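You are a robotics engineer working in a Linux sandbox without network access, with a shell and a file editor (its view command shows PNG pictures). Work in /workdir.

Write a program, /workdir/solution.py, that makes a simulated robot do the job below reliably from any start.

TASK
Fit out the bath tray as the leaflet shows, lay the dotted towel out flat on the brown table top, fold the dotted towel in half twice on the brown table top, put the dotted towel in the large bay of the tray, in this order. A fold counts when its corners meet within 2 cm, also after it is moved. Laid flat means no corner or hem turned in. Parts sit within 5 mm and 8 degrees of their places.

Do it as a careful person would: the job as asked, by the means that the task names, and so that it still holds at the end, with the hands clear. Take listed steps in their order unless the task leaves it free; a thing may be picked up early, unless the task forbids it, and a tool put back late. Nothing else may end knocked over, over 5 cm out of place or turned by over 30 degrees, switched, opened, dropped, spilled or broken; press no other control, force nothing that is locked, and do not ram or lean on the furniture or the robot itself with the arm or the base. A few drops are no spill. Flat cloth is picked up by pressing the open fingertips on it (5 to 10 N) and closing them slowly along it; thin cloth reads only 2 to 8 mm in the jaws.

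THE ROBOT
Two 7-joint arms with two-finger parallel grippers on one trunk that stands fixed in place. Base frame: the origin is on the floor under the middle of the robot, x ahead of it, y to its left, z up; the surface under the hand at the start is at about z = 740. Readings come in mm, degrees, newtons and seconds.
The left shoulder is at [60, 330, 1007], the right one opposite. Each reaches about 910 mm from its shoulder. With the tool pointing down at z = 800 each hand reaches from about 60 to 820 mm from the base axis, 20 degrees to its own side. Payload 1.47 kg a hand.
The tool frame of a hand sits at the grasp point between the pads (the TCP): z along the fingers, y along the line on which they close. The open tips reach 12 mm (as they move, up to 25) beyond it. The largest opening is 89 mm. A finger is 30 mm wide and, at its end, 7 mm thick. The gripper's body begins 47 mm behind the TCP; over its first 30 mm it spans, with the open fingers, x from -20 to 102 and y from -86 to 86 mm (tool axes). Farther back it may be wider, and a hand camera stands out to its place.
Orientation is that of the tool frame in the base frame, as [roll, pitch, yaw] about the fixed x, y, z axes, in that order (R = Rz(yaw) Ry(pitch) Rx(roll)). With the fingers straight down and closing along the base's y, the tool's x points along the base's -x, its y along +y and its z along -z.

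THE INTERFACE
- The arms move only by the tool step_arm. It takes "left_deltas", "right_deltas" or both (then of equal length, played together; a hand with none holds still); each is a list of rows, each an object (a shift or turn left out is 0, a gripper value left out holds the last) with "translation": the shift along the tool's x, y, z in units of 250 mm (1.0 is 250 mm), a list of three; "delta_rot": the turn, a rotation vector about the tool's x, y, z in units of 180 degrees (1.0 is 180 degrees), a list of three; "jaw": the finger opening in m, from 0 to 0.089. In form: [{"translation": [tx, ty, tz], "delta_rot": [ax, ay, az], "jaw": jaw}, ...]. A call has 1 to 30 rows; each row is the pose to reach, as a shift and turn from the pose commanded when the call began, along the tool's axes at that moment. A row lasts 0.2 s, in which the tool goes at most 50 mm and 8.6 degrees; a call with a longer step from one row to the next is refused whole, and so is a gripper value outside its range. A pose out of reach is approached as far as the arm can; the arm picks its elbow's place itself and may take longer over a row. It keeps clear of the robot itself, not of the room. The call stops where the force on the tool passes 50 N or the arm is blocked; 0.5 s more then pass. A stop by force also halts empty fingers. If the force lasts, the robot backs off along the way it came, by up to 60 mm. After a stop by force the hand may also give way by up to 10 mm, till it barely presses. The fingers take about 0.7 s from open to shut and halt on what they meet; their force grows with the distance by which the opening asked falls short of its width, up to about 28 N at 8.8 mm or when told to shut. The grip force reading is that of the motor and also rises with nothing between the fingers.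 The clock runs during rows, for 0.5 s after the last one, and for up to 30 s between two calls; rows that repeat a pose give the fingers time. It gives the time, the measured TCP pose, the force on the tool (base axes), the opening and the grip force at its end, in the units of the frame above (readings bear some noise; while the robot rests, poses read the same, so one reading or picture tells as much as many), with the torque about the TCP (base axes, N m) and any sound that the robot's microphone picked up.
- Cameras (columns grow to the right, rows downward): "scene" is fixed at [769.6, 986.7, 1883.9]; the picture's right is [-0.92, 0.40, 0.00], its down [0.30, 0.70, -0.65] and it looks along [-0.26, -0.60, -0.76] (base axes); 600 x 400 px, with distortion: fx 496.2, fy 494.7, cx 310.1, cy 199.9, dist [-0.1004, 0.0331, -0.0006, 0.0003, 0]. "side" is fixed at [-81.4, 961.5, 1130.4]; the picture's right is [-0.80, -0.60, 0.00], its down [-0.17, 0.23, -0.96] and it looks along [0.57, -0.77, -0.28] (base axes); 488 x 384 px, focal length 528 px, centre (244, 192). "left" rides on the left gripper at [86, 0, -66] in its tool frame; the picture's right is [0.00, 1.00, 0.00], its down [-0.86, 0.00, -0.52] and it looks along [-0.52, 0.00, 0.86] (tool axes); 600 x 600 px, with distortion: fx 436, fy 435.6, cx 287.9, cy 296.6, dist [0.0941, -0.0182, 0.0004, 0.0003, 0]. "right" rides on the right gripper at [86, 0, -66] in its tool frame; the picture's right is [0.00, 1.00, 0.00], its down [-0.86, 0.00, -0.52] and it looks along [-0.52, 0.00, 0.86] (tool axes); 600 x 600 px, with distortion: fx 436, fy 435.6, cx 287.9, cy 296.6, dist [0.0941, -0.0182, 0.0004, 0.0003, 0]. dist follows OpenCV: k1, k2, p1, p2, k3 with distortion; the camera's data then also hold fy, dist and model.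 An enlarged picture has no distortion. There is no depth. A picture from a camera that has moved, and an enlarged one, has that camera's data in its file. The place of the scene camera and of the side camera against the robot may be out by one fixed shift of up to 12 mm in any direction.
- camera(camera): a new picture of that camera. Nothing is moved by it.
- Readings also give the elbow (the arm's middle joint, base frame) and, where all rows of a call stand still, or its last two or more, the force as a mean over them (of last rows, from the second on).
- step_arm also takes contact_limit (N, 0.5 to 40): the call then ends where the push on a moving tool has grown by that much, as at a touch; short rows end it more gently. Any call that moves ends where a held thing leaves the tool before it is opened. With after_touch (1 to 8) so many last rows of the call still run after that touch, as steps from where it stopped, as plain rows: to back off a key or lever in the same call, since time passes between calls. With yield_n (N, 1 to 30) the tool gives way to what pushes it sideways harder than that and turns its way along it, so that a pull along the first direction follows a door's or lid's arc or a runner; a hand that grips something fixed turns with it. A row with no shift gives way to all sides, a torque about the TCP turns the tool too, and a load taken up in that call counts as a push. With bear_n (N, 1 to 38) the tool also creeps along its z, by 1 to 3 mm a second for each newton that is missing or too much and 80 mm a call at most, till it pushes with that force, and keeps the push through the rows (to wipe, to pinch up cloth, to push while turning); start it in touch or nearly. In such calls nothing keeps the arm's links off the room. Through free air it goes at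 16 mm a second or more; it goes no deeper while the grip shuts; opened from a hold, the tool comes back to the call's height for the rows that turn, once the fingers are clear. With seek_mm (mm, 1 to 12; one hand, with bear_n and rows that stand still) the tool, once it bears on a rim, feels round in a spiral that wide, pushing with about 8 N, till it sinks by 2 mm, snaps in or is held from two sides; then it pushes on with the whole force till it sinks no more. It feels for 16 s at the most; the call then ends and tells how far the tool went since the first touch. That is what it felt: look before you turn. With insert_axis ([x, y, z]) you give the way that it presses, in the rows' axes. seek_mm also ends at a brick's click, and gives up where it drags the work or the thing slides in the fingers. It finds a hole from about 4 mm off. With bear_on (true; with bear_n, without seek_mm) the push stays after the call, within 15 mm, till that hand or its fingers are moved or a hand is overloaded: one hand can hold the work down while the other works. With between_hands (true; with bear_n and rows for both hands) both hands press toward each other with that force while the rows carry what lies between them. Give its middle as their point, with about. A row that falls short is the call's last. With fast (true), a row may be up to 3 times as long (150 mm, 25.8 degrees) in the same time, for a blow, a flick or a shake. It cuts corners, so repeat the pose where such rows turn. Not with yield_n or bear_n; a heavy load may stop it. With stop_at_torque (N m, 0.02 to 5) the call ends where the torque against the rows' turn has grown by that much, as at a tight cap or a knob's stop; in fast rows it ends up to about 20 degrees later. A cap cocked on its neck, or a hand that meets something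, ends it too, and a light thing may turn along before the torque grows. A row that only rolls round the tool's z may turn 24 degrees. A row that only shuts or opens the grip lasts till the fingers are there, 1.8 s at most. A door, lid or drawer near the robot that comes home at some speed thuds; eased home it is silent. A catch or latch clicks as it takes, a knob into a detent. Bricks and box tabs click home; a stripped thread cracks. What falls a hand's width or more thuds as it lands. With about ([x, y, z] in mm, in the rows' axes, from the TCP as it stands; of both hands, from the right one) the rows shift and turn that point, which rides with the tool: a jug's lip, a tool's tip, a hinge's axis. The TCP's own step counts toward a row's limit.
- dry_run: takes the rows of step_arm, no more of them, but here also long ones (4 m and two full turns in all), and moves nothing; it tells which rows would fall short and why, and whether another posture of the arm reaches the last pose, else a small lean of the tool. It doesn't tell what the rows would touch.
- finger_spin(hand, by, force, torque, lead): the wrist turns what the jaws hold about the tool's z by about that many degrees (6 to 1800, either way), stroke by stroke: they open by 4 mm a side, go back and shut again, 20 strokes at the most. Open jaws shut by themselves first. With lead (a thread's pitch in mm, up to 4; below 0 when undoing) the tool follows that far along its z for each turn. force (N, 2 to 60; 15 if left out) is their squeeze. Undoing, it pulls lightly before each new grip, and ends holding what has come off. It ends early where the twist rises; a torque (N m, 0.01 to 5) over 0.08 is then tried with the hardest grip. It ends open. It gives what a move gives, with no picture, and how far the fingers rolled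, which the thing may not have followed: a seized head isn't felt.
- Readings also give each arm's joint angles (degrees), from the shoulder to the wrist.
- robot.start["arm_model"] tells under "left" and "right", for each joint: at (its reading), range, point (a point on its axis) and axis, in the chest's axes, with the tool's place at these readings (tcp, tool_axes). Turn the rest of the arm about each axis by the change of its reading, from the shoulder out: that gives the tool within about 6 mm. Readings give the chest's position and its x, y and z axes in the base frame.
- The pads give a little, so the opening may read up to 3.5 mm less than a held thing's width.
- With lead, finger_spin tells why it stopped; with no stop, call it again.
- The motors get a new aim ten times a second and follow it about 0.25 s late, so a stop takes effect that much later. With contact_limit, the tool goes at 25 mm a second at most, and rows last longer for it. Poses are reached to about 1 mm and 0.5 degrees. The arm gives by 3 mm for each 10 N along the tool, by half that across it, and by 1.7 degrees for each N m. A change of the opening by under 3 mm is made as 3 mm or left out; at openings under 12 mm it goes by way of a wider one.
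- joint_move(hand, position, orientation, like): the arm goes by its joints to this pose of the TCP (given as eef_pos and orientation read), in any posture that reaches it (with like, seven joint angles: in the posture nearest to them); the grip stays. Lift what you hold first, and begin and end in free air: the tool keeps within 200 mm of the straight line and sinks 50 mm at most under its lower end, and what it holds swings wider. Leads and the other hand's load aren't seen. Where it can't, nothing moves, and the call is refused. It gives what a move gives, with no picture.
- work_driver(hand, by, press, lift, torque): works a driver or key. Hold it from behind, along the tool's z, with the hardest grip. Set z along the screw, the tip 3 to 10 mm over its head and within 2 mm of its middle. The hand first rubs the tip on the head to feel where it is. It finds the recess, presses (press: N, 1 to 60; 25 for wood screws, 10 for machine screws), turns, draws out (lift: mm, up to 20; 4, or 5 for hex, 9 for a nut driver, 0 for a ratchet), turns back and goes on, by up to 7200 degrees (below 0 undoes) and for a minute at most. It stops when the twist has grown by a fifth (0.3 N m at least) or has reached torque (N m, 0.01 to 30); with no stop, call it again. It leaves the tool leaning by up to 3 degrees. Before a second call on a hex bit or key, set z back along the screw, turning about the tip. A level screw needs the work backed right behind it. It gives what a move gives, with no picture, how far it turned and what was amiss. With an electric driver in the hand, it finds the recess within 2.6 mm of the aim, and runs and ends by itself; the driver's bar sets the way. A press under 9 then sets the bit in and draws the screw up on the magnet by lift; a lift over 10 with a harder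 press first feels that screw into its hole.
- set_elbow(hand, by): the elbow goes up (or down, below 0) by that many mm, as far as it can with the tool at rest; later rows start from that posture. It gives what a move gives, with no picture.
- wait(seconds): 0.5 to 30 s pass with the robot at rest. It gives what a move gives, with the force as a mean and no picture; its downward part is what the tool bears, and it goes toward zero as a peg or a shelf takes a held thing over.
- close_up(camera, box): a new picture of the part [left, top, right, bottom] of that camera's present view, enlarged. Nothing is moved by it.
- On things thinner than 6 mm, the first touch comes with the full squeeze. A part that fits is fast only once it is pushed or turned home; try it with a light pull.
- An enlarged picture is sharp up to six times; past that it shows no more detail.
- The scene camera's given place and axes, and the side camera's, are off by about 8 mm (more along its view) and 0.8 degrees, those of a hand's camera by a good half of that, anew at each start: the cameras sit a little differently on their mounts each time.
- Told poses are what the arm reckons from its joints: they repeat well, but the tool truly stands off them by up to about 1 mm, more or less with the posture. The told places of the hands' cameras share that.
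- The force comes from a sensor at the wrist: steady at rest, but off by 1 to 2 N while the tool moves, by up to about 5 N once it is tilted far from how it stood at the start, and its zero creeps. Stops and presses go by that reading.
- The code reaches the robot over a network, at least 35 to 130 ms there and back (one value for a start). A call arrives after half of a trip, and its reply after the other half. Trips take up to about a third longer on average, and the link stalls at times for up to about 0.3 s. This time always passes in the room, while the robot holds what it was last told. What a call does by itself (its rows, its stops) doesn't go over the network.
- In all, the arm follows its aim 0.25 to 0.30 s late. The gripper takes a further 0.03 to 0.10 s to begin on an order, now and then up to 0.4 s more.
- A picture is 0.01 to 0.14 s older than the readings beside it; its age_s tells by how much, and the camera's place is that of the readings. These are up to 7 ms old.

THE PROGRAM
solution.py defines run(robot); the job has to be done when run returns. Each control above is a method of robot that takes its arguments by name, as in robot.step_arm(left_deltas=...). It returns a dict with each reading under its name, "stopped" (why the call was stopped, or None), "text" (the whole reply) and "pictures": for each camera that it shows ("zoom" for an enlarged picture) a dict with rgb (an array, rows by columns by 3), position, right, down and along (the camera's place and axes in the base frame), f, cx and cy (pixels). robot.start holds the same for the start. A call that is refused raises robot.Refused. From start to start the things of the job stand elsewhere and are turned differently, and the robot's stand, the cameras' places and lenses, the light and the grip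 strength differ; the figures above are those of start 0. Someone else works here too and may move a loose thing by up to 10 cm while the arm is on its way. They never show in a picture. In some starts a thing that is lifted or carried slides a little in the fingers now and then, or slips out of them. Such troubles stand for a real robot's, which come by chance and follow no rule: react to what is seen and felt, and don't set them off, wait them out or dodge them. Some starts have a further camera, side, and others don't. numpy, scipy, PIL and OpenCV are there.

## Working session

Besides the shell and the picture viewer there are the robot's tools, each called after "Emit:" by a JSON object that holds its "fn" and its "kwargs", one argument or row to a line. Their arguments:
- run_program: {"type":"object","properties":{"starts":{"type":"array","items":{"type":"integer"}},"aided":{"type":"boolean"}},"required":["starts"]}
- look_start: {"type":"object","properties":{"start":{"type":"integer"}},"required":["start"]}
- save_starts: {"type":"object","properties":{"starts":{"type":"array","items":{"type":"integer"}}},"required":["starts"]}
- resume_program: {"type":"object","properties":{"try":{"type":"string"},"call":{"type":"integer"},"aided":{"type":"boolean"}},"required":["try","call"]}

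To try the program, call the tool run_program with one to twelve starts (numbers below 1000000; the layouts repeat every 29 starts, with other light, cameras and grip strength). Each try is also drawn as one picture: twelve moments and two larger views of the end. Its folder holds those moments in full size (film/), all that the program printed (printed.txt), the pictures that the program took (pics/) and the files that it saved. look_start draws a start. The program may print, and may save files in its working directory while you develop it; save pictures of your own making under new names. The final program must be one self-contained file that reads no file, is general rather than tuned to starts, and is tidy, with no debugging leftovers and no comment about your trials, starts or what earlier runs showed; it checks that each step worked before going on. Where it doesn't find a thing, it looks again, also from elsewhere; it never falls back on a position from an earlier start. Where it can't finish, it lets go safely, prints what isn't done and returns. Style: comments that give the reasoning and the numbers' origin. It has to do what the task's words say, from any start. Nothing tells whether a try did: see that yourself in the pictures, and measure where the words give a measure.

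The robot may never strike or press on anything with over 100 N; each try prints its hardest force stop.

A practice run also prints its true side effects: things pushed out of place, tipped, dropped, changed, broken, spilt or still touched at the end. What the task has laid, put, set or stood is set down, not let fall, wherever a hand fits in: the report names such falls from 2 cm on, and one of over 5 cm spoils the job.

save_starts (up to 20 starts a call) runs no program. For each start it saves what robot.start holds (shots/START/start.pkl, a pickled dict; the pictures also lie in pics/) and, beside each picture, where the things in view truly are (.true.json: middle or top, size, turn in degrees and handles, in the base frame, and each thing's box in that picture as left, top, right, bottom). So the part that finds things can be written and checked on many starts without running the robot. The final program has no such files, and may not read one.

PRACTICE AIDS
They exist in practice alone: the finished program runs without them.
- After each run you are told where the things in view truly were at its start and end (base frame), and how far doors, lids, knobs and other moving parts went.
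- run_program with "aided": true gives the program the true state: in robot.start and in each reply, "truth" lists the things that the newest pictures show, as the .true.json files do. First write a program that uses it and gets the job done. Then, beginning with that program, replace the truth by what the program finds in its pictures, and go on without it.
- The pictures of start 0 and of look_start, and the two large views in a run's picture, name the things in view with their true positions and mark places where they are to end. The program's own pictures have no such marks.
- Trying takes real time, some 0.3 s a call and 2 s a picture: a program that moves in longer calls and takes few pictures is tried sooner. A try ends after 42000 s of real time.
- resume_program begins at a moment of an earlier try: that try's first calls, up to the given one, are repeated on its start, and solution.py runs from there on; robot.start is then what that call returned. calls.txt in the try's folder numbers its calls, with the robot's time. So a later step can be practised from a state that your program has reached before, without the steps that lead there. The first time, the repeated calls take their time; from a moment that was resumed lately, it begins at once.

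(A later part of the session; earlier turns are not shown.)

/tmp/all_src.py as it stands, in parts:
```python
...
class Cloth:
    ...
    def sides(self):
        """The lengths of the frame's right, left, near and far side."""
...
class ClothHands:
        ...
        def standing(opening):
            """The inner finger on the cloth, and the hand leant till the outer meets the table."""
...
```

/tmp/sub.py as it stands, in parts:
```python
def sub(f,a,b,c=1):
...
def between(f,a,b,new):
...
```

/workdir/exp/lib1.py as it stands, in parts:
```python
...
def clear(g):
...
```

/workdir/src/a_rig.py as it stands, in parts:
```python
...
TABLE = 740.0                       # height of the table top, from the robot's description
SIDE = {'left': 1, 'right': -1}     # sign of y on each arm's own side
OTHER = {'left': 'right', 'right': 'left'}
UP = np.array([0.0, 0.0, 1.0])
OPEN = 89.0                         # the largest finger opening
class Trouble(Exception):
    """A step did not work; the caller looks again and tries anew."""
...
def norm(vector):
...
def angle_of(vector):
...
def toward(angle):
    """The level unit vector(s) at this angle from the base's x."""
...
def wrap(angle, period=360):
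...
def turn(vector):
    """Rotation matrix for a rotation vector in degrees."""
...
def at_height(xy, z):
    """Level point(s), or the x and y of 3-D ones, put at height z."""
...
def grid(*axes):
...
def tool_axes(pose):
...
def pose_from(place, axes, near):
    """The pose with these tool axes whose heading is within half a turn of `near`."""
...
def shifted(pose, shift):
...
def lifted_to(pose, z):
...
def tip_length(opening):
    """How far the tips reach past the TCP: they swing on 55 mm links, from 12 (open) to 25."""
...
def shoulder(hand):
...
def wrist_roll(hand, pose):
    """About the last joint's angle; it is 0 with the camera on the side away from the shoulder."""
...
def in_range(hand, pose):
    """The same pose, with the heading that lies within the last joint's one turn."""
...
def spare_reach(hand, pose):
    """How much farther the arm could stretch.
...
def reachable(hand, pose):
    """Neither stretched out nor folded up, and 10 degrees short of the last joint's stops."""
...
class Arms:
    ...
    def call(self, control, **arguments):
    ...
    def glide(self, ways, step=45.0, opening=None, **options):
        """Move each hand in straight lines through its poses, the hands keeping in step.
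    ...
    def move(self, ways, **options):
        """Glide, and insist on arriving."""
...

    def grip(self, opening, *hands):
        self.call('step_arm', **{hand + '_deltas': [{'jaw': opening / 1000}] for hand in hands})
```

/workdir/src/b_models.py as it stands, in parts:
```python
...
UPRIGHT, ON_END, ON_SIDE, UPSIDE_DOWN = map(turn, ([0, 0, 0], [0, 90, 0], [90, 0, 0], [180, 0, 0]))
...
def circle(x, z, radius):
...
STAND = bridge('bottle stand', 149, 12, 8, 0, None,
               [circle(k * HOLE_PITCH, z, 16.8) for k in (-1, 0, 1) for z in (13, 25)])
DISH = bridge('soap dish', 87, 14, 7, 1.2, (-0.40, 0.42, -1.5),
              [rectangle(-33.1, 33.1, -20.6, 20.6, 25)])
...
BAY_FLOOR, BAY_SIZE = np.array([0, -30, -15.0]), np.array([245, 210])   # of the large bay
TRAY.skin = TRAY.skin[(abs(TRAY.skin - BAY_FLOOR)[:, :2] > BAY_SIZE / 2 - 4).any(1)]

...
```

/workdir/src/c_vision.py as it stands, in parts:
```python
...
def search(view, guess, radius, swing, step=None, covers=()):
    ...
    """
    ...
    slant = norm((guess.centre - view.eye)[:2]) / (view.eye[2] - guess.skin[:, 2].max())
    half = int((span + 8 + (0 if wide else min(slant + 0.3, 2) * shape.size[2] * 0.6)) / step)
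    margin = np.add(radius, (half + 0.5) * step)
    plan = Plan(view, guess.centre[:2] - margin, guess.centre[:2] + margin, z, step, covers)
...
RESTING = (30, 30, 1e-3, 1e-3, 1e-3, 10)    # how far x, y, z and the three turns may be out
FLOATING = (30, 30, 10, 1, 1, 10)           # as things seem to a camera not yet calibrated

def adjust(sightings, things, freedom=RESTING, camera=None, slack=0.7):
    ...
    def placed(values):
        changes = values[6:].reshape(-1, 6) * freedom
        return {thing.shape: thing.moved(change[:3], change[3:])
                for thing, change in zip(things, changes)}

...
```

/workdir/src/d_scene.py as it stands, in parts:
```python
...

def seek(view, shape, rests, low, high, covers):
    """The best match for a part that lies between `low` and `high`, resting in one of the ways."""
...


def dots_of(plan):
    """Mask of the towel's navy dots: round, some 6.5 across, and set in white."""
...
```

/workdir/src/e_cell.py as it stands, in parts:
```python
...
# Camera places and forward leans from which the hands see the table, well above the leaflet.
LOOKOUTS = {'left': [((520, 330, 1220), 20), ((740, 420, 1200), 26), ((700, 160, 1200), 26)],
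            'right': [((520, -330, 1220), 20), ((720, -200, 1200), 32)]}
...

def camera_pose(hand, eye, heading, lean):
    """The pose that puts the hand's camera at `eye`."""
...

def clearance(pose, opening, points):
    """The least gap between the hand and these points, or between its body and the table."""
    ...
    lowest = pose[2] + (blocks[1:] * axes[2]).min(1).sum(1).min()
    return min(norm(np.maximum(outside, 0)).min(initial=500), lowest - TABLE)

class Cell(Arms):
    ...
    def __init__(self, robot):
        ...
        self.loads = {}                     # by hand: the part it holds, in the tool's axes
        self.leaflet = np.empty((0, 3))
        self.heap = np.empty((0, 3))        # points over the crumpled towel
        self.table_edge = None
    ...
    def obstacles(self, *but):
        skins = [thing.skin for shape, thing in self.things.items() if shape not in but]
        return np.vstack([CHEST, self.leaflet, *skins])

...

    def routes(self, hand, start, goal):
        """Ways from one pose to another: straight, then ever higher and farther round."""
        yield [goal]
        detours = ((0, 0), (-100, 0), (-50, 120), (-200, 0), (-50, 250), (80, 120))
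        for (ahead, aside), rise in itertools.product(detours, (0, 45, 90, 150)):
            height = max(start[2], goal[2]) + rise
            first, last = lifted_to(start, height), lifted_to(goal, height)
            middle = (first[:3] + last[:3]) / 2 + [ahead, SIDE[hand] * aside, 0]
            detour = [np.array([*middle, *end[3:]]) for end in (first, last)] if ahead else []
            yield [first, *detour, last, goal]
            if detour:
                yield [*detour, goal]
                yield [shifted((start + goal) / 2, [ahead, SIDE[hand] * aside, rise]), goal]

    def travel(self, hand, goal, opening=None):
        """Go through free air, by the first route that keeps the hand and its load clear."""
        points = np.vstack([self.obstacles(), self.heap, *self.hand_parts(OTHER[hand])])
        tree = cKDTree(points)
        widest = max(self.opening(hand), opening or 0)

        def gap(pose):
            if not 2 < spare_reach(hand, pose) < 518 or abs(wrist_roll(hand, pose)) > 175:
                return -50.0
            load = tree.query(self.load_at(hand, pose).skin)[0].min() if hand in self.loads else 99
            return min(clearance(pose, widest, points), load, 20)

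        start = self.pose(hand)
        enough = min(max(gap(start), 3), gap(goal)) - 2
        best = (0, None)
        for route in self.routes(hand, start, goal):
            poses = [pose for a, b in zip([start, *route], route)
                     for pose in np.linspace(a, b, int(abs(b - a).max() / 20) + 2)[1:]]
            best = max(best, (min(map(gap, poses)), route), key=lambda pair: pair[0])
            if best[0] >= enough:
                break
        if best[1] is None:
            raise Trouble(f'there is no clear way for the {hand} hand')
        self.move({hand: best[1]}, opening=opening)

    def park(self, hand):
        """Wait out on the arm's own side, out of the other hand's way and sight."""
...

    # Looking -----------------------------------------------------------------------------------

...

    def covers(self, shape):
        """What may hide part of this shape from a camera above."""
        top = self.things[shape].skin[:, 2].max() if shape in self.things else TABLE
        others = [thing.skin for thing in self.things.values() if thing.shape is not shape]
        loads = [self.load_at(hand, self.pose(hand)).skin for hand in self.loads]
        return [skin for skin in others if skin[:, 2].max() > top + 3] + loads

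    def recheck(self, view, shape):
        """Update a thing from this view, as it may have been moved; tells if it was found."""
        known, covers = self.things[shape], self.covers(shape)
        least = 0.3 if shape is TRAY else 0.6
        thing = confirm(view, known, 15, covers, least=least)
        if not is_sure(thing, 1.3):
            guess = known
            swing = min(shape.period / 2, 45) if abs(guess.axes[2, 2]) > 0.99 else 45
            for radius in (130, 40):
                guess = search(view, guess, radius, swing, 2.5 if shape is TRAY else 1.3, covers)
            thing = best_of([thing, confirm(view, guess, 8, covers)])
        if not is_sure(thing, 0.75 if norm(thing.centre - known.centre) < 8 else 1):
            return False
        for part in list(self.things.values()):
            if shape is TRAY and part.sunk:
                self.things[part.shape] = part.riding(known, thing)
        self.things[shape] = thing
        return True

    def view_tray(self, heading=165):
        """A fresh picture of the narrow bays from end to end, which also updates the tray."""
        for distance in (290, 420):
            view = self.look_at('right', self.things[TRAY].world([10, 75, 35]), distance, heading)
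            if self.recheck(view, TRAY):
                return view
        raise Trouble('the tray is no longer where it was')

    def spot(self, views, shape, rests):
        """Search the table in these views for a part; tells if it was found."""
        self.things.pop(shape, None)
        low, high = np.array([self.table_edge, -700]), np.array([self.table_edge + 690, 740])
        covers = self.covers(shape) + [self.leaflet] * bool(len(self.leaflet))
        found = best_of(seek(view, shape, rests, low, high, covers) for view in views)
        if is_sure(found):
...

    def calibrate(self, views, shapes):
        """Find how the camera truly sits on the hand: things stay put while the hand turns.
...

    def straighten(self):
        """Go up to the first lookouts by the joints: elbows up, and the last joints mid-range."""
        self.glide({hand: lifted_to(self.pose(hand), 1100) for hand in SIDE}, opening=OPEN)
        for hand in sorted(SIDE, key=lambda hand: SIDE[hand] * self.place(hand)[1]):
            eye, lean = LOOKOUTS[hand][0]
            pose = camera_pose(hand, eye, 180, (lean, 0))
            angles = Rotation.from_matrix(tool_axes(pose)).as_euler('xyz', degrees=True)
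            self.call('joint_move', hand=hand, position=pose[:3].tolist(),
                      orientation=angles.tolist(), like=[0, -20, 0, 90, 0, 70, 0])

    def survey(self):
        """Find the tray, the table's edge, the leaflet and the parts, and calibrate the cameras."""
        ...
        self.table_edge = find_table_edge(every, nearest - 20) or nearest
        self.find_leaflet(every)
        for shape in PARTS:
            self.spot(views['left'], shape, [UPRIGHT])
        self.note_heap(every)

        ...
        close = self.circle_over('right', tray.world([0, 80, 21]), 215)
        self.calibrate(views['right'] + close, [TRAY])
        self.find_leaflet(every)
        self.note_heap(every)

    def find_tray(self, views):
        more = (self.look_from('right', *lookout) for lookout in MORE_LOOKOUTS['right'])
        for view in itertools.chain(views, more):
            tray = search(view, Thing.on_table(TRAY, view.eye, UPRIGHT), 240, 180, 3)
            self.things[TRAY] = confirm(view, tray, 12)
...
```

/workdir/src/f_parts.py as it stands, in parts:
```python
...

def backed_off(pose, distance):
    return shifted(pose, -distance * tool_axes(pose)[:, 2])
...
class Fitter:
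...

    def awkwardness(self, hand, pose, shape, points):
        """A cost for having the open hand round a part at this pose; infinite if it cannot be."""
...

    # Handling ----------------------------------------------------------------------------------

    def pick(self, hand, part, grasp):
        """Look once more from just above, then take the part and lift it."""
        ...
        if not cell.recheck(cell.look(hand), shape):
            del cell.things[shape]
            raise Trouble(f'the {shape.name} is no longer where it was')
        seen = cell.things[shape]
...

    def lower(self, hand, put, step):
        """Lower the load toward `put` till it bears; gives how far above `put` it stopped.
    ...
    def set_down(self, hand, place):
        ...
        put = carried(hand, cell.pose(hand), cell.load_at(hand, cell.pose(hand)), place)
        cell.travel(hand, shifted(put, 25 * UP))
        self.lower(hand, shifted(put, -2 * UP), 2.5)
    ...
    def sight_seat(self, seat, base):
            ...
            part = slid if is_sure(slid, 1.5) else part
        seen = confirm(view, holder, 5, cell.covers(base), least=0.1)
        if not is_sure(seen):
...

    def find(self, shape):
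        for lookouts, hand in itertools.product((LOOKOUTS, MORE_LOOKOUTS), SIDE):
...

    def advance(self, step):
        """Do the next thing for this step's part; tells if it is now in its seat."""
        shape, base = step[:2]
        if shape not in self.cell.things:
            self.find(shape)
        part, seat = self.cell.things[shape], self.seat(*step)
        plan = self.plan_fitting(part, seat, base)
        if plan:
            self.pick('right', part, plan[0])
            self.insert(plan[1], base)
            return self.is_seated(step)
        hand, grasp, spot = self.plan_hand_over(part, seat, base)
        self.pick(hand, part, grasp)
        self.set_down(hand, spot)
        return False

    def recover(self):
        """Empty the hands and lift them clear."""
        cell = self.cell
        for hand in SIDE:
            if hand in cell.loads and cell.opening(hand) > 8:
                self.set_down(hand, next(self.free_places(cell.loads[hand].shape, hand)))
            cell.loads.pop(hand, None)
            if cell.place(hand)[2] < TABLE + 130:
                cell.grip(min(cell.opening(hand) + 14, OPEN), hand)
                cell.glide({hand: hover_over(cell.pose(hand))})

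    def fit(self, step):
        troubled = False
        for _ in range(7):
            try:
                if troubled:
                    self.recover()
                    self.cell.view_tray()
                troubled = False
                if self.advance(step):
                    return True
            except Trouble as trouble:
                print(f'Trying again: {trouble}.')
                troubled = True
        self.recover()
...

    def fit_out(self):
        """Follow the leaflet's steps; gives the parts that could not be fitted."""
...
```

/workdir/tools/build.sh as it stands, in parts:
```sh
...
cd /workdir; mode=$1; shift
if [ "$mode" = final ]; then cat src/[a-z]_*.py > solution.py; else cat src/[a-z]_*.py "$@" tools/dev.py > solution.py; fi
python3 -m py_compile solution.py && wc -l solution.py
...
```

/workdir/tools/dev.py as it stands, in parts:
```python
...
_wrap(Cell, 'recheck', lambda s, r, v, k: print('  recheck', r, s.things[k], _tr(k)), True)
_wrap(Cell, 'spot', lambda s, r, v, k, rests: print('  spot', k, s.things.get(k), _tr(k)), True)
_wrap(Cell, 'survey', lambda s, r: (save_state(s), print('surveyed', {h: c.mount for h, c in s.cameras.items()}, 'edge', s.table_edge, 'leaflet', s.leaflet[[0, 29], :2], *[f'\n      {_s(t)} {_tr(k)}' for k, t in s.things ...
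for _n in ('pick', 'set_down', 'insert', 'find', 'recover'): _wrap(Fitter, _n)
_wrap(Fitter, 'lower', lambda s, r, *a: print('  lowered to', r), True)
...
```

```bash
cd /workdir; d=$(ls -d runs/034*); sed -E 's/ F\[[^]]*\] w[0-9.]+ g[-0-9]+//' $d/log.txt | awk '/elbow \[/{sub(/^\[[^]]*\]/,""); printf "%s\n",$0; next}{printf "%s ",$0}' | cut -c1-190
```

```text
[1 1s 3r]   . step_ l3 [529.2,200.4,1099.4,0.0,-0.1,-0.0] q[3,2,12,93,0,85,-164] r3 [485.9,-280.8,1099.7,-0.0,0.1,-0.0] F[0.1,-0.1,-0.1] w88.8 g0 q[71,-18,-54,105,-15,86,-161] [2 5s 12r]   .
[5 14s 30r]   . joint r0 [399.9,-400.1,1020.0,-71.9,-0.1,0.2] q[-10,-26,-1,133,0,73,-119]  reset elbow [-78.1,13.0,287.1]
[6 17s 36r]   . step_ r10 [536.4,-17.4,950.5,-46.6,0.2,0.2] q[15,21,22,94,-8,66,-95]  moved elbow [140.9,57.1,256.1]
[7 24s 49r]   . step_ r29 [463.5,-207.0,951.2,-263.1,-0.4,-0.0] q[10,-8,7,128,1,60,99]  moved elbow [10.9,8.1,296.9]
[8 29s 58r]   . step_ r22 [354.7,100.8,949.2,-124.6,0.2,29.9] q[37,-2,14,130,36,32,-32]  moved elbow [25.9,36.0,294.0]
[9 35s 73r]   . step_ r23 [560.3,-5.3,949.2,-246.8,20.0,-19.8] q[46,24,-4,92,-29,65,122]  moved elbow [119.0,116.9,246.0]
[10 39s 79r]   . step_ r10 [400.0,-399.0,1020.4,-291.5,0.1,-0.1] q[24,-30,-29,132,-14,75,114]  moved elbow [-87.0,-65.9,277.0]
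[11 41s 83r]   . joint r0 [399.9,-399.2,1020.3,-291.6,-0.0,-0.3] q[-10,-26,-1,133,-1,73,101]  reset elbow [-79.0,13.0,287.1]
[12 47s 96r]   . step_ r29 [399.8,-399.7,1020.6,-71.3,0.1,0.0] q[33,-33,-36,132,-19,76,-102]  park elbow [-87.2,-94.1,268.9]
[13 49s 100r]   . joint r0 [400.0,-399.7,1020.9,-71.3,0.1,0.0] q[0,-26,-10,133,-4,73,-116]  reset elbow [-81.9,-9.0,285.9]
[14 52s 106r]   . step_ r10 [537.0,-16.4,949.2,-46.8,-0.4,-0.2] q[23,21,13,93,-5,67,-97]  moved elbow [136.0,69.1,254.9]
[15 53s 109r]   . set_e r0 [536.5,-17.1,950.2,-46.8,-0.1,0.0] q[23,20,13,94,-5,66,-97]  set elbow [135.1,67.9,256.8]
[16 59s 122r]   . step_ r29 [464.2,-207.1,949.3,-263.0,0.3,0.0] q[18,-8,-1,129,0,59,100]  moved elbow [11.0,3.2,296.9]
[17 60s 125r]   . set_e r0 [464.4,-206.8,949.5,-262.9,0.3,0.0] q[18,-8,-1,129,0,59,100]  set elbow [11.0,3.2,296.9]
[18 65s 135r]   . step_ r22 [355.8,100.4,950.0,-124.4,-0.2,29.8] q[44,-2,7,130,36,33,-32]  moved elbow [27.0,35.0,294.0]
[19 66s 138r]   . set_e r0 [355.8,100.0,949.9,-124.5,-0.2,29.9] q[44,-2,7,130,36,33,-32]  set elbow [27.0,35.0,294.0]
[20 72s 147r]   . step_ r23 [559.7,-6.4,950.6,-247.2,19.8,-20.0] q[55,24,-15,92,-25,64,119]  moved elbow [107.2,129.0,246.0]
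[21 73s 150r]   . set_e r0 [559.4,-6.4,950.4,-247.1,19.9,-20.0] q[55,24,-15,92,-25,64,119]  set elbow [107.2,129.0,246.0]
[22 76s 157r]   . step_ r10 [400.1,-399.4,1019.1,-291.7,0.2,0.1] q[33,-33,-36,132,-19,76,118]  moved elbow [-87.1,-93.9,268.9]
[23 78s 159r]   . set_e r0 [400.1,-399.0,1018.8,-291.6,0.2,0.1] q[9,-27,-17,133,-8,73,107]  set elbow [-84.9,-28.0,284.2]
[24 80s 164r]   . joint r0 [400.1,-398.9,1019.0,-291.6,0.2,0.1] q[-11,-26,0,133,0,72,100]  reset elbow [-77.9,14.9,287.0]
[25 84s 172r]   . step_ l17 [399.7,399.5,1019.9,71.6,0.1,-0.0] q[-14,-26,2,133,1,73,-121]  park elbow [-77.1,-21.1,287.1]
[26 85s 175r]   . joint l0 [399.8,399.7,1020.1,71.8,0.1,-0.0] q[1,-26,-10,133,-5,73,-115]  reset elbow [-83.1,11.0,286.0]
[27 88s 180r]   . step_ l10 [535.5,15.5,950.1,46.5,-0.1,-0.1] q[23,20,12,94,-4,66,-97]  moved elbow [134.0,-70.0,256.9]
[28 94s 192r]   . step_ l29 [464.0,208.5,950.3,263.2,0.2,-0.1] q[18,-8,-1,129,0,59,100]  moved elbow [10.9,-2.1,297.1]
[29 99s 203r]   . step_ l22 [354.5,-100.5,948.6,124.3,-0.0,-29.6] q[44,-2,7,130,36,33,-32]  moved elbow [27.0,-36.0,294.0]
[30 105s 213r]   . step_ l23 [559.9,5.8,949.5,246.9,19.7,19.6] q[56,24,-16,93,-24,64,119]  moved elbow [105.8,-129.8,246.0]
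[31 108s 221r]   . step_ l10 [399.0,399.3,1020.6,291.7,0.2,0.2] q[34,-34,-36,132,-20,77,119]  moved elbow [-87.9,96.9,267.0]
[32 110s 227r]   . joint l0 [398.7,399.8,1021.1,291.7,0.3,0.1] q[4,-27,-13,133,-6,73,106]  reset elbow [-86.1,18.1,284.0]
[33 117s 242r]   . step_ l29 [400.1,399.5,1019.3,71.5,-0.1,0.0] q[51,-42,-47,131,-30,82,-92]  park elbow [-76.9,156.9,240.9]
[34 118s 246r]   . joint l0 [400.4,399.7,1019.7,71.5,-0.0,-0.1] q[13,-27,-20,132,-9,74,-111]  reset elbow [-84.9,37.0,282.9]
[35 122s 254r]   . step_ l10 [536.5,18.1,949.3,46.9,0.2,0.1] q[32,20,1,94,0,66,-100]  moved elbow [125.1,-81.1,258.1]
[36 123s 256r]   . set_e l0 [536.4,18.0,949.2,46.9,0.1,0.1] q[32,20,1,94,0,66,-100]  set elbow [125.1,-81.1,258.1]
[37 130s 271r]   . step_ l29 [465.0,206.7,949.9,262.8,-0.1,0.0] q[28,-8,-11,128,-2,60,101]  moved elbow [14.9,3.0,297.0]
[38 130s 274r]   . set_e l0 [465.0,206.9,949.8,262.9,-0.1,0.0] q[28,-8,-11,128,-2,60,101]  set elbow [14.9,3.0,297.0]
[39 136s 286r]   . step_ l22 [354.7,-100.0,951.2,124.4,-0.3,-30.0] q[58,-2,-7,130,36,33,-32]  moved elbow [27.9,-33.1,294.9]
[40 137s 289r]   . set_e l0 [354.9,-99.7,951.3,124.5,-0.2,-30.0] q[58,-2,-7,130,36,33,-32]  set elbow [27.9,-33.1,294.9]
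[41 143s 302r]   . step_ l23 [559.8,4.6,949.0,246.9,20.1,19.9] q[66,26,-29,93,-18,62,115]  moved elbow [92.0,-147.0,242.0]
[42 144s 304r]   . set_e l0 [559.9,4.7,949.2,246.9,20.1,19.9] q[66,26,-29,93,-18,62,115]  set elbow [92.0,-147.0,242.0]
[43 147s 311r]   . step_ l10 [399.6,399.5,1020.7,291.8,0.2,0.1] q[46,-39,-44,131,-26,80,126]  moved elbow [-82.0,136.9,250.9]
[44 149s 315r]   . set_e l0 [399.5,399.1,1020.2,291.7,0.0,0.0] q[-2,-26,-8,133,-3,73,103]  set elbow [-81.9,3.0,285.9]
[45 151s 318r]   . joint l0 [399.5,399.4,1020.5,291.8,0.1,0.0] q[0,-26,-10,133,-5,73,105]  reset elbow [-83.0,10.1,286.0]
[45 151s 318r] END 
```

```bash
cd /workdir; cat > /tmp/e2.py <<'EOF'
exec(open('/workdir/tools/sub.py').read())
sub('src/a_rig.py','''    def grip(self, opening, *hands):''','''    def by_joints(self, hand, pose):
        """Go to a pose, or stay at it, with the elbow upright over the shoulder."""
        angles = Rotation.from_matrix(tool_axes(pose)).as_euler('xyz', degrees=True)
        bearing = -SIDE[hand] * angle_of(pose[:3] - shoulder(hand))
        self.call('joint_move', hand=hand, position=pose[:3].tolist(), orientation=angles.tolist(),
                  like=[float(bearing), -20, 0, 110, 0, 70, float(wrist_roll(hand, pose))])

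    def mind_elbow(self, hand):
        """As the hand turns, its elbow drifts sideways and down, toward whatever stands there."""
        aside = toward(angle_of(self.place(hand) - shoulder(hand)) + 90)
        if abs((self.readings[hand + '_elbow'] - shoulder(hand))[:2] @ aside) > 120:
            with contextlib.suppress(Trouble):
                self.call('set_elbow', hand=hand, by=300)

    def grip(self, opening, *hands):''')
sub('src/b_models.py','''TRAY.skin = TRAY.skin''','''TRAY_WALLS = ([grid((x, x + 8), (-143, 143), (-21, 21)) for x in (-130.5, 122.5)]
              + [grid((-130.5, 130.5), (y, y + 8), (-21, 21)) for y in (-143, 74, 135)])
TRAY.skin = TRAY.skin''')
sub('src/c_vision.py','''    half = int((span + 8 + (0 if wide else min(slant + 0.3, 2) * shape.size[2] * 0.6)) / step)
''','''    smear = 0 if wide else min(abs(slant) + 0.3, 2) * np.ptp(guess.skin[:, 2]) * 0.6
    half = int((span + 8 + smear) / step)
''')
sub('src/c_vision.py','''FLOATING = ''','''STILL = (1, 1, 1e-3, 1e-3, 1e-3, 0.5)       # for what is known well and partly hidden
FLOATING = ''')
between('src/d_scene.py','def seek','def dots_of','''def seek(view, guess, reach, covers):
    """The best match for a part that rests like the guess, within `reach` of it in x and y."""
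    low = np.maximum(guess.centre[:2] - reach, view.eye[:2] - 380)
    high = np.minimum(guess.centre[:2] + reach, view.eye[:2] + 380)
    if (high - low).min() < 130:
        return None

    def near(xy, radius, step):
        there = guess.moved(at_height(xy - guess.centre[:2], 0))
        return search(view, there, radius, guess.period / 2, step, covers)

    found = []
    if guess.shape.tint is None:
        found.append(near((low + high) / 2, (high - low) / 2, 1.6))
    else:
        plan = Plan(view, low, high, guess.centre[2], 2, covers)
        tinted = plan.likeness(guess.shape.tint) * ~dotted_ground(plan)
        patches = blur(tinted, 4) - 0.8 * blur(tinted, 20)      # of a part's size, not a wall's
        for _ in range(4):
            _, peak, _, spot = cv2.minMaxLoc(patches)
            if peak > 0.12:
                found.append(near(plan.xy[spot[::-1]], 45, 1.3))
                cv2.circle(patches, spot, 25, 0, -1)
    return best_of(confirm(view, thing, 6, covers, least=0.9) for thing in found)


''')
s=open('/workdir/src/d_scene.py').read()
open('/workdir/src/d_scene.py','w').write('''

# True matches score about 0.6 by their edges and as much again by their tint. The stand has no
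# tint of its own, and a white label hides part of the two coloured bottles'.
PASS_MARKS = {STAND: 0.4, GREEN: 0.56, ORANGE: 0.56}


def is_sure(thing, strictness=1.0):
    return thing is not None and thing.score > strictness * PASS_MARKS.get(thing.shape, 0.72)


def best_of(things):
    return max(filter(None, things), key=lambda thing: thing.score, default=None)
'''+s)
f='src/e_cell.py'
between(f,'LOOKOUTS = ','def camera_pose','''LOOKOUTS = {'left': [((520, 330, 1220), 20), ((420, 480, 1180), 20), ((740, 420, 1200), 26),
                     ((700, 160, 1200), 26)],
            'right': [((520, -330, 1220), 20), ((720, -200, 1200), 32)]}
MORE_LOOKOUTS = {'left': [((560, 560, 1150), 20), ((430, 120, 1150), 20), ((760, 300, 1120), 42)],
                 'right': [((500, -60, 1150), 20), ((620, -440, 1150), 26)]}


''')
sub(f,'''        self.leaflet = np.empty((0, 3))
''','''        self.lost = {}                      # by shape: where a missing part last was
        self.leaflet = self.walls = np.empty((0, 3))
''')
sub(f,'[CHEST, self.leaflet, *skins]','[CHEST, self.leaflet, self.walls, *skins]')
between(f,'    def routes','    # Looking','''    def routes(self, hand, start, goal):
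        """Ways from one pose to another: straight, then ever higher and farther round.

        With a load, round is better than over: what slips from low down mostly stays standing.
        """
        yield [goal]
        detours = ((0, 0), (-100, 0), (-50, 120), (-200, 0), (-50, 250), (80, 120), (100, 0))
        dislike = 5 if hand in self.loads else 0.5
        ways = sorted(itertools.product(detours, (0, 20, 45, 90, 150)),
                      key=lambda way: norm(way[0]) + dislike * way[1])
        for (ahead, aside), rise in ways:
            height = max(start[2], goal[2]) + rise
            first, last = lifted_to(start, height), lifted_to(goal, height)
            middle = (first[:3] + last[:3]) / 2 + [ahead, SIDE[hand] * aside, 0]
            detour = [np.array([*middle, *end[3:]]) for end in (first, last)] if ahead else []
            yield [shifted((start + goal) / 2, [ahead, SIDE[hand] * aside, rise]), goal]
            yield [first, *detour, last, goal]
            if detour:
                yield [*detour, goal]

    def travel(self, hand, goal, opening=None):
        """Go through free air, by the first route that keeps the hand and its load clear."""
        self.mind_elbow(hand)
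        points = np.vstack([self.obstacles(), self.heap, *self.hand_parts(OTHER[hand])])
        tree = cKDTree(points)
        widest = max(self.opening(hand), opening or 0)

        def gap(pose):
            if not 2 < spare_reach(hand, pose) < 518 or abs(wrist_roll(hand, pose)) > 175:
                return -50.0
            gaps = [clearance(pose, widest, points)]
            if hand in self.loads:
                load = self.load_at(hand, pose)
                gaps += [tree.query(load.skin)[0].min(), load.skin[:, 2].min() - TABLE,
                         load.centre[0] - self.table_edge]      # never over the floor
            return min(gaps)

        start = self.pose(hand)
        ends = [(end[:3], max(gap(end) - 2, 1)) for end in (start, goal)]

        def room(pose):
            """The share of the wanted gap; that is 16, but less close to a cramped end."""
            return gap(pose) / min(16, *(had + norm(pose[:3] - end) / 10 for end, had in ends))

        best = (0, None)
        for route in self.routes(hand, start, goal):
            poses = [pose for a, b in zip([start, *route], route)
                     for pose in np.linspace(a, b, int(abs(b - a).max() / 20) + 2)[1:]]
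            shares = list(itertools.takewhile(lambda share: share > best[0], map(room, poses)))
            if len(shares) == len(poses):
                best = (min(shares), route)
            if best[0] >= 1:
                break
        if best[1] is None:
            raise Trouble(f'there is no clear way for the {hand} hand')
        self.move({hand: best[1]}, opening=opening)

    def park(self, hand):
        """Wait out on the arm's own side, out of the other hand's way and sight."""
        place = np.array([380, 540 if hand == 'left' else self.things[TRAY].centre[1] - 140, 1020])
        if norm(place - self.place(hand)) > 20:
            roll = np.clip(wrist_roll(hand, self.pose(hand)), -120, 120)
            heading = angle_of(place - shoulder(hand)) + SIDE[hand] * (180 + roll)
            self.travel(hand, np.array([*place, heading, 0, 0]), OPEN)
            if abs(self.readings[hand + '_joint angles'][2]) > 25:      # the upper arm is twisted
                with contextlib.suppress(Trouble):
                    self.by_joints(hand, self.pose(hand))

''')
between(f,'    def covers','    def calibrate','''    def covers(self, shape):
        """What may hide part of this shape from a camera above, or be taken for it."""
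        known = self.things.get(shape)
        top = known.skin[:, 2].max() if known else TABLE
        others = [thing.skin for thing in self.things.values() if thing.shape not in (shape, TRAY)]
        others += [self.things[TRAY].world(wall) for wall in TRAY_WALLS]
        loads = [self.load_at(hand, self.pose(hand)).skin for hand in self.loads]
        pictured = [] if known else [self.leaflet]
        return [skin for skin in others if skin[:, 2].max() > top + 3] + loads + pictured

    def recheck(self, view, shape):
        """Update a thing from this view, as it may have been moved; tells if it was found.

        The tray's many parallel edges also match a little way off, so its place is kept while
        it still fits there.
        """
        known, covers = self.things[shape], self.covers(shape)
        if shape is TRAY:
            thing = confirm(view, known, 2, covers, STILL, 0.3)
            if is_sure(thing, 1.3):
                return True
        else:
            thing = confirm(view, known, 15, covers)
        if not is_sure(thing, 1.6):
            guess, step = known, 2.5 if shape is TRAY else 1.3
            for radius in (130, 40):
                guess = search(view, guess, radius, min(known.period / 2, 45), step, covers)
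            guess = confirm(view, guess, 8, covers)
            thing = best_of([thing, guess]) if is_sure(guess) else thing
        if not is_sure(thing, 0.4 if norm(thing.centre - known.centre) < 4 else 1):
            return False
        for part in list(self.things.values()):
            if shape is TRAY and part.sunk:
                self.things[part.shape] = part.riding(known, thing)
        self.things[shape] = thing
        return True

    def view_tray(self, heading=165):
        """A fresh picture of the narrow bays from end to end, which also updates the tray."""
        self.park('left')
        for distance in (290, 420):
            view = self.look_at('right', self.things[TRAY].world([10, 75, 35]), distance, heading)
            if self.recheck(view, TRAY):
                return view
        raise Trouble('the tray is no longer where it was')

    def matches(self, views, shape, rests):
        """Likely places of a missing part anywhere on the table, the best first."""
        guesses = [Thing.on_table(shape, (self.table_edge + 330, 100), rest) for rest in rests]
        found = [seek(view, guess, np.array([330, 680]), self.covers(shape))
                 for view, guess in itertools.product(views, guesses)]
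        return sorted((each for each in found if is_sure(each, 0.7)), key=lambda each: -each.score)

    def examine(self, shape, place):
        """Look for a missing part near this place; tells if it was found.

        One picture fits several ways of resting, but only the true one fits from all sides.
        """
        hand = 'left' if place[1] > 0 else 'right'
        self.park(OTHER[hand])
        views = self.circle_over(hand, at_height(place, TABLE + 20), 310)
        covers = self.covers(shape)
        in_tray = (abs(self.things[TRAY].local(place)) < TRAY.size / 2)[:2].all()
        on_towel = norm((self.heap - place)[:, :2]).min(initial=99) < 30
        lifts = (0, 6, 14, 24) if on_towel else (0, 6) if in_tray else [0]
        found = []
        for view, rest, lift in itertools.product(views[::2], shape.rests, lifts):
            thing = seek(view, Thing.on_table(shape, place, rest).moved(lift * UP), 120, covers)
            if is_sure(thing, 0.6):
                thing.score = np.mean([confirm(each, thing, 2, covers, STILL).score
                                       for each in views])
                found.append(thing)
        if is_sure(best_of(found), 0.9):
            self.things[shape] = best_of(found)
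        return shape in self.things

    def find(self, shape):
        """Look for a missing part where it last was, then all over the table."""
        def places():
            if shape in self.lost:
                yield self.lost.pop(shape)
            for lookouts in (LOOKOUTS, MORE_LOOKOUTS):
                views = self.scan('right', lookouts) + self.scan('left', lookouts)
                found = self.matches(views, shape, shape.rests)
                for _ in range(3):
                    yield from (each.centre for each in found[:1])
                    found = [each for each in found if norm(each.centre - found[0].centre) > 90]

        for place in places():
            with contextlib.suppress(Trouble):
                if self.examine(shape, place):
                    return
        raise Trouble(f'the {shape.name} was not found')

''')
between(f,'    def straighten','    def survey','''    def straighten(self):
        """Go up to the first lookouts by the joints: elbows up, and the last joints mid-range."""
        self.glide({hand: lifted_to(self.pose(hand), 1100) for hand in SIDE}, opening=OPEN)
        for hand in sorted(SIDE, key=lambda hand: SIDE[hand] * self.place(hand)[1]):
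            eye, lean = LOOKOUTS[hand][0]
            self.by_joints(hand, camera_pose(hand, eye, 180, (lean, 0)))

''')
sub(f,'''        self.find_leaflet(every)
        for shape in PARTS:
            self.spot(views['left'], shape, [UPRIGHT])
''','''        # The room's walls may stand just behind the 690 deep table and not far right of the tray.
        back, side, heights = self.table_edge + 700, tray.centre[1] - 370, range(740, 1400, 40)
        self.walls = np.vstack([grid([back], np.arange(side, 800, 40), heights),
                                grid(np.arange(100, back, 40), [side], heights)])
        self.find_leaflet(every)
        for shape in PARTS:
            part = best_of(self.matches(views['left'], shape, [UPRIGHT]))
            if is_sure(part):
                self.things[shape] = part
''')
sub(f,'''        self.calibrate(views['right'] + close, [TRAY])
        self.find_leaflet(every)
        self.note_heap(every)
''','''        self.calibrate(views['right'] + close, [TRAY])
        self.find_leaflet(every)
        self.note_heap(every)
        for shape in PARTS:
            if shape not in self.things:
                with contextlib.suppress(Trouble):
                    self.find(shape)
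''')

f='src/f_parts.py'
sub(f,'''def backed_off''','''def width_in_jaws(part, pose):
    return part.shape.size[abs(tool_axes(pose)[:, 1] @ part.axes).argmax()]


def backed_off''')
between(f,'    def awkwardness','    # Handling','''    def awkwardness(self, hand, pose, part, points):
        """A cost for having the open hand round a part at this pose; infinite if it cannot be."""
        if not (reachable(hand, pose) and reachable(hand, shifted(hover_over(pose), 50 * UP))):
            return np.inf
        opening = width_in_jaws(part, pose) + 14
        gap = min(clearance(pose, opening, points), clearance(hover_over(pose), OPEN, points),
                  clearance(pose, opening, self.cell.leaflet, floor=False) - 10)
        on_cloth = clearance(pose, opening, self.cell.heap) < 3
        return np.inf if gap < 2 else (3 * max(14 - gap, 0) + 25 * on_cloth
                                       + 0.08 * abs(wrist_roll(hand, pose)))

    def grasps(self, hand, part, may_lean):
        """Costs and poses for taking an upright part, cheapest first."""
        shape = part.shape
        points = self.cell.obstacles(shape)
        spins = np.arange(0, 360, 90 if shape is SOAP and may_lean else shape.period or 15)
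        pitches = range(-48, 49, 12) if may_lean else [0]
        rolls = range(-24, 25, 8) if may_lean and shape.period else [0]
        offsets = (0, 24, -24) if shape is STAND else [0]
        found = []
        for spin, pitch, roll, offset in grid(spins, pitches, rolls, offsets):
            axes = part.axes @ turn(UP * spin) @ turn([roll, 0, 0]) @ tool_axes([0] * 4 + [pitch, 0])
            pad = part.world([offset, 0, shape.size[2] / 2 - GRIP_DEPTH[shape] + 6])
            if shape in (STAND, DISH) and may_lean:
                pad[2] -= 8         # room to spare on the table, for the higher of two tilted pads
            pose = in_range(hand, pose_from(pad, axes, 0))
            width = width_in_jaws(part, pose)
            pose = backed_off(pose, tip_length(width) - 6)
            lowest = hand_parts(pose, width)[0][:, 2].min() - part.skin[:, 2].min()
            pose[2] += max(3 - lowest, 0)
            cost = self.awkwardness(hand, pose, part, points)
            if cost < np.inf and lowest > -6:
                cost += abs(pitch) + 2 * abs(roll) + abs(offset) / 2 + width - shape.size[1]
                found.append((cost, pose))
        return sorted(found, key=lambda pair: pair[0])[:12]

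    def cheapest(self, hand, grasps, part, goals, points):
        """The best pair of a grasp and one of these goals, or None."""
        best = (np.inf, None)
        for (cost, grasp), goal in itertools.product(grasps, goals):
            if cost < best[0]:
                cost += self.awkwardness(hand, carried(hand, grasp, part, goal), goal, points)
                best = min(best, (cost, (grasp, goal)), key=lambda pair: pair[0])
        return best[1]

    def plan_fitting(self, part, seat, base):
        goals = [seat.moved(0, UP * spin) for spin in range(0, 360, part.shape.period or 15)]
        points = self.cell.obstacles(part.shape, base, TRAY)
        return self.cheapest('right', self.grasps('right', part, False)[:4], part, goals, points)

    def free_places(self, shape, rest, *hands):
        """Ways to put a part on bare table within reach of these hands, roomiest first."""
        cell = self.cell
        points = np.vstack([cell.obstacles(shape), cell.heap])
        tree = cKDTree(points[:, :2])
        spots = grid(np.arange(max(cell.table_edge + 45, 300), 720, 15), np.arange(-240, 600, 15))
        for hand in hands:
            spots = spots[norm(spots - shoulder(hand)[:2]) < 670]
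        room = np.minimum(tree.query(spots)[0], spots[:, 0] - cell.table_edge + 10)
        merit = np.minimum(room, 115) - 0.04 * norm(spots - cell.things[TRAY].centre[:2])
        for spot in spots[np.argsort(-merit)[:60]]:
            for yaw in sorted(range(-150, 181, 30), key=abs):
                place = Thing.on_table(shape, spot, turn(UP * yaw) @ rest)
                outline = place.skin[:, :2]
                if tree.query(outline)[0].min() > 14 and outline[:, 0].min() > cell.table_edge + 15:
                    yield place

    def plan_hand_over(self, part, seat, base):
        points = self.cell.obstacles(part.shape)
        for hand in SIDE:
            grasps = self.grasps(hand, part, True)
            for place in self.free_places(part.shape, UPRIGHT, hand, 'right') if grasps else ():
                plan = self.cheapest(hand, grasps, part, [place], points)
                if plan and self.plan_fitting(place, seat, base):
                    return hand, *plan
        raise Trouble(f'no hand can take the {part.shape.name} where it stands')

    def plan_tipping(self, part):
        """A hand, a grasp and a place that give a fallen part a quarter turn toward upright.

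        It is turned about the line of the jaws, so where that cannot right it at once, it is
        first stood on end. The fingers come aslant, between its present top and the next one.
        """
        shape = part.shape
        points = self.cell.obstacles(shape)
        rests = [turn(quarter * axis) @ part.axes for axis, size in zip(part.axes.T, shape.size)
                 for quarter in (90, -90) if abs(axis[2]) < 0.5 and size < 70]
        rests = ([rest for rest in rests if rest[2, 2] > 0.9]
                 or [rest for rest in rests if abs(rest[2, 0]) > 0.9])
        for spin, rest, hand in itertools.product((0, 180), rests, SIDE):      # camera uppermost first
            next_top = part.axes @ rest[2]
            inset = np.maximum(shape.size / 2 - GRIP_DEPTH[shape] + 10, 0)
            pad = part.world((rest[2] + part.axes[2]) * inset)
            grasps = []
            for pitch in (45, 55, 35):
                pose = in_range(hand, [*pad, angle_of(next_top) + spin, *-pitch * next_top[:2]])
                pose = backed_off(pose, tip_length(width_in_jaws(part, pose)) - 2)
                grasps.append((self.awkwardness(hand, pose, part, points), pose))
            for place in self.free_places(shape, rest, hand):
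                plan = self.cheapest(hand, grasps, part, [place], points)
                if plan:
                    return hand, *plan
        raise Trouble(f'no hand can stand the {shape.name} up where it lies')

''')
sub('src/e_cell.py','''def clearance(pose, opening, points):''','''def clearance(pose, opening, points, floor=True):''')
sub('src/e_cell.py','''.min(initial=500), lowest - TABLE)''','''.min(initial=500), lowest - TABLE * floor)''')
between(f,'    def pick','    def lower','''    def forget(self, shape, why):
        self.cell.lost[shape] = self.cell.things.pop(shape).centre
        return Trouble(why)

    def pick(self, hand, part, grasp):
        """Look once more from just above, then take the part and lift it."""
        cell, shape = self.cell, part.shape
        cell.park(OTHER[hand])
        cell.travel(hand, hover_over(grasp), OPEN)
        if not cell.recheck(cell.look(hand), shape):
            raise self.forget(shape, f'the {shape.name} is no longer where it was')
        seen = cell.things[shape]
        if norm(seen.centre - part.centre) > 10 or part.period and norm(seen.skin - part.skin).max() > 12:
            raise Trouble(f'the {shape.name} has moved')
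        grasp, width = carried(hand, grasp, part, seen), width_in_jaws(part, grasp)
        points = np.vstack([cell.obstacles(shape), cell.heap])
        spare = next((gap for gap in (30, 22) if clearance(grasp, width + gap, points) > 4), 14)
        cell.grip(min(width + spare, OPEN), hand)
        cell.move({hand: backed_off(grasp, GRIP_DEPTH[shape] + 18)})
        if cell.glide({hand: grasp}, step=5, contact_limit=8):
            raise self.forget(shape, f'the fingers met something on their way to the {shape.name}')
        cell.recheck(cell.look(hand), shape)
        if norm(cell.things[shape].centre - seen.centre) > 8:
            raise Trouble(f'the {shape.name} has moved between the fingers')
        cell.things[shape] = seen
        cell.grip(0, hand)
        if not -5 < cell.opening(hand) - width < 9:
            raise self.forget(shape, f'the jaws did not close on the {shape.name}')
        self.note_grip(hand, cell.things.pop(shape))
        cell.move({hand: shifted(cell.pose(hand), 22 * UP)})

    def note_grip(self, hand, part):
        """The jaws centre a part between them, and square a flat-sided one to themselves."""
        axes = self.cell.axes(hand)
        if part.period:
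            across = part.axes[:, abs(axes[:, 1] @ part.axes).argmax()]
            part = part.moved(0, UP * wrap(angle_of(axes[:, 1]) - angle_of(across), 180))
        centre = (part.centre - self.cell.place(hand)) @ axes
        if abs(axes[2, 1]) < 0.05:
            centre[1] = 0
        self.cell.loads[hand] = Thing(part.shape, centre, axes.T @ part.axes)

''')
sub(f,'shifted(put, 25 * UP)','shifted(put, 22 * UP)')
sub(f,"confirm(view, holder, 5, cell.covers(base), least=0.1)","confirm(view, holder, 3, cell.covers(base), STILL, 0.1)")
between(f,'    def find(self','    def fit_out','''    def advance(self, step):
        """Do the next thing for this step's part; tells if it is now in its seat."""
        cell, (shape, base) = self.cell, step[:2]
        if shape not in cell.things:
            # It may have slipped out of the jaws right into its seat.
            if norm(cell.lost.get(shape, 0) - self.seat(*step).centre) < 99 and self.is_seated(step):
                return True
            cell.find(shape)
        part, seat = cell.things[shape], self.seat(*step)
        plan = part.is_upright and self.plan_fitting(part, seat, base)
        if plan:
            self.pick('right', part, plan[0])
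            self.insert(plan[1], base)
            return self.is_seated(step)
        hand, grasp, spot = (self.plan_hand_over(part, seat, base) if part.is_upright
                             else self.plan_tipping(part))
        self.pick(hand, part, grasp)
        self.set_down(hand, spot)
        return False

    def put_aside(self, hand):
        """Set the hand's load down on the side that is now lowest."""
        pose = self.cell.pose(hand)
        part = self.cell.load_at(hand, pose)
        top = max([*part.axes.T, *-part.axes.T], key=lambda axis: axis[2])
        rest = Rotation.align_vectors([UP], [top])[0].as_matrix() @ part.axes
        points = self.cell.obstacles()
        for place in self.free_places(part.shape, rest, hand):
            if self.cheapest(hand, [(0, pose)], part, [place], points):
                return self.set_down(hand, place)
        raise Trouble(f'there is no room to set the {part.shape.name} down')

    def recover(self):
        """Empty the hands and lift them clear."""
        cell = self.cell
        for hand in SIDE:
            if hand in cell.loads:
                cell.grip(0, hand)
                if cell.opening(hand) > 8:
                    self.put_aside(hand)
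                else:
                    cell.lost[cell.loads.pop(hand).shape] = cell.place(hand)
            if cell.place(hand)[2] < TABLE + 130:
                cell.grip(min(cell.opening(hand) + 14, OPEN), hand)
                cell.glide({hand: hover_over(cell.pose(hand))})

    def fit(self, step):
        troubled = False
        for _ in range(10):
            try:
                if troubled:
                    self.recover()
                    self.cell.view_tray()
                troubled = False
                if self.advance(step):
                    return True
            except Trouble as trouble:
                print(f'Trying again: {trouble}.')
                troubled = True
        self.recover()
        return False

''')
sub(f,'''        del cell.things[shape]
        return False''','''        cell.lost[shape] = cell.things.pop(shape).centre
        return False''')
sub('src/c_vision.py','''        return {thing.shape: thing.moved(change[:3], change[3:])
''','''        return {thing.shape: thing.moved(change[:3], change[3:] * bool(thing.period))
''')
sub(f,"if norm(seen.centre - part.centre) > 10 or part.period and norm(seen.skin - part.skin).max() > 12:","if norm(seen.skin - part.skin).max() > 12:")
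sub('tools/dev.py',"""_wrap(Cell, 'spot', lambda s, r, v, k, rests: print('  spot', k, s.things.get(k), _tr(k)), True)""","""_wrap(Cell, 'matches', lambda s, r, v, k, rests: print('  matches', k, r[:4], _tr(k)), True)
_wrap(Cell, 'examine', lambda s, r, k, p: print('  examined', k, s.things.get(k), _tr(k)))""")
sub('tools/dev.py',"'insert', 'find', 'recover'","'insert', 'plan_tipping', 'recover'")
EOF
python /tmp/e2.py; cat > tools/exat.py <<'EOF'
# examine() on saved views
exec(open('/workdir/tools/vload.py').read())
class R: start={}
def test(run,ns,shapes=None,use_things=True):
    run='032_start'+run; s=pickle.load(open(f'/tmp/state_{run}.pkl','rb')); cell=Cell(R)
    for h,(m,t) in s['cams'].items(): cell.cameras[h].mount=m
    cell.leaflet=s['leaflet']; cell.table_edge=s['edge']; cell.heap=s['heap']
    V=[view_of(run,n,cell.cameras) for n in ns]; cell.park=lambda h:None; cell.circle_over=lambda *a:V
    for shape in shapes or PARTS:
        cell.things={BY[k]:Thing(BY[k],*t) for k,t in s['things'].items() if use_things or k=='tray'}; cell.things.pop(shape,None)
        raw=[t for t in V[0].raw.values() if NAMES.get(t['name']) is shape][0]; tc=np.array(raw['centre'])
        px=np.array([v.project(tc[None])[0] for v in V])
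        if not shapes and not((px>90).all() and (px<480).all()): continue
        t0=time.time(); allf=[]; global best_of; b=best_of
        def spy(th):
            if isinstance(th,list): allf[:]=th
            return b(th)
        best_of=spy; ok=cell.examine(shape,tc+[30,-20,0]); best_of=b
        allf.sort(key=lambda t:-t.score); seen={}
        for t in allf: seen.setdefault((tuple(np.round(t.axes[2]).astype(int).tolist()),round(t.skin[:,2].min()-740)),f'{t.score:.2f}@{norm(t.centre-tc):.0f}')
        print(run[-3:],shape.name,'tilt',raw['tilt'],ok,list(seen.items())[:3],f'{time.time()-t0:.0f}s',flush=True)
if sys.argv[1]=='a':
    test('125',(14,17,15),[STAND])
    for r in ('116','118','119','121','122'): test(r,(5,6,7))
else:
    for r in ('124','127','129','132','138','141'): test(r,(5,6,7))
EOF
(python tools/exat.py a > /tmp/x1.txt 2>&1 & python tools/exat.py b > /tmp/x2.txt 2>&1; wait); cat /tmp/x1.txt /tmp/x2.txt | tr -d "(),'"
```

```text
125 bottle stand tilt 180 True [0 0 -1 0 0.65@0 0 0 1 0 0.35@2 0 1 0 0 0.28@9] 7s
116 soap dish tilt 0 True [0 0 1 0 1.11@0 0 1 0 0 0.72@1 0 0 -1 0 0.56@17] 14s
116 bottle stand tilt 0 True [0 0 1 0 0.67@1 0 1 0 0 0.34@2 0 0 -1 0 0.18@17] 8s
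118 white bottle tilt 0 True [0 0 1 0 0.83@0 0 0 -1 0 0.58@158] 3s
118 bottle stand tilt 0 True [0 0 1 0 0.68@0 0 1 0 0 0.42@3 0 0 -1 0 0.19@27] 8s
119 green bottle tilt 0 True [0 0 1 0 0.88@1 0 0 -1 0 0.56@5 -1 0 0 0 0.33@42] 3s
119 bottle stand tilt 0 True [0 0 1 0 0.69@0 0 1 0 0 0.26@15 0 0 -1 0 0.23@11] 8s
121 green bottle tilt 0 True [0 0 1 0 0.89@1 0 0 -1 0 0.45@5 -1 0 0 0 0.07@42] 4s
122 green bottle tilt 0 True [0 0 1 0 0.96@2 0 0 -1 0 0.54@4 -1 0 0 0 0.14@42] 4s
122 orange bottle tilt 0 True [0 0 1 0 0.76@1 0 0 -1 0 0.35@5 -1 0 0 0 -0.07@33] 3s
124 green bottle tilt 0 True [0 0 1 0 0.91@0 0 0 1 6 0.85@7 0 0 1 14 0.69@14] 14s
124 bottle stand tilt 0 True [0 0 1 0 0.62@1 0 1 0 0 0.28@1 0 0 -1 0 0.18@11] 8s
127 soap tilt 0 True [0 0 1 0 1.15@1 0 1 0 0 0.74@10 -1 0 0 0 0.37@20] 3s
127 green bottle tilt 0 True [0 0 1 0 0.98@1 0 0 -1 0 0.49@6 -1 0 0 0 0.19@42] 4s
129 soap dish tilt 0 True [0 0 1 0 1.11@1 0 1 0 0 0.81@3 0 0 -1 0 0.71@7] 14s
129 white bottle tilt 0 True [0 0 1 0 0.93@1 0 0 -1 0 0.38@7 -1 0 0 0 0.02@41] 4s
132 bottle stand tilt 0 True [0 0 1 0 0.62@1 0 1 0 0 0.30@1 0 0 -1 0 0.17@12] 8s
138 green bottle tilt 0 True [0 0 1 0 0.90@1 0 0 -1 0 0.45@6 -1 0 0 0 0.14@43] 4s
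138 bottle stand tilt 0 True [0 0 1 0 0.62@2 0 0 -1 0 0.26@2 0 1 0 0 0.24@4] 8s
141 soap tilt 0 True [0 0 1 0 1.09@1 0 1 0 0 0.67@10 -1 0 0 0 0.36@20] 3s
141 soap dish tilt 0 True [0 0 1 0 1.14@0 0 1 0 0 0.83@2 0 0 -1 0 0.82@2] 12s
```

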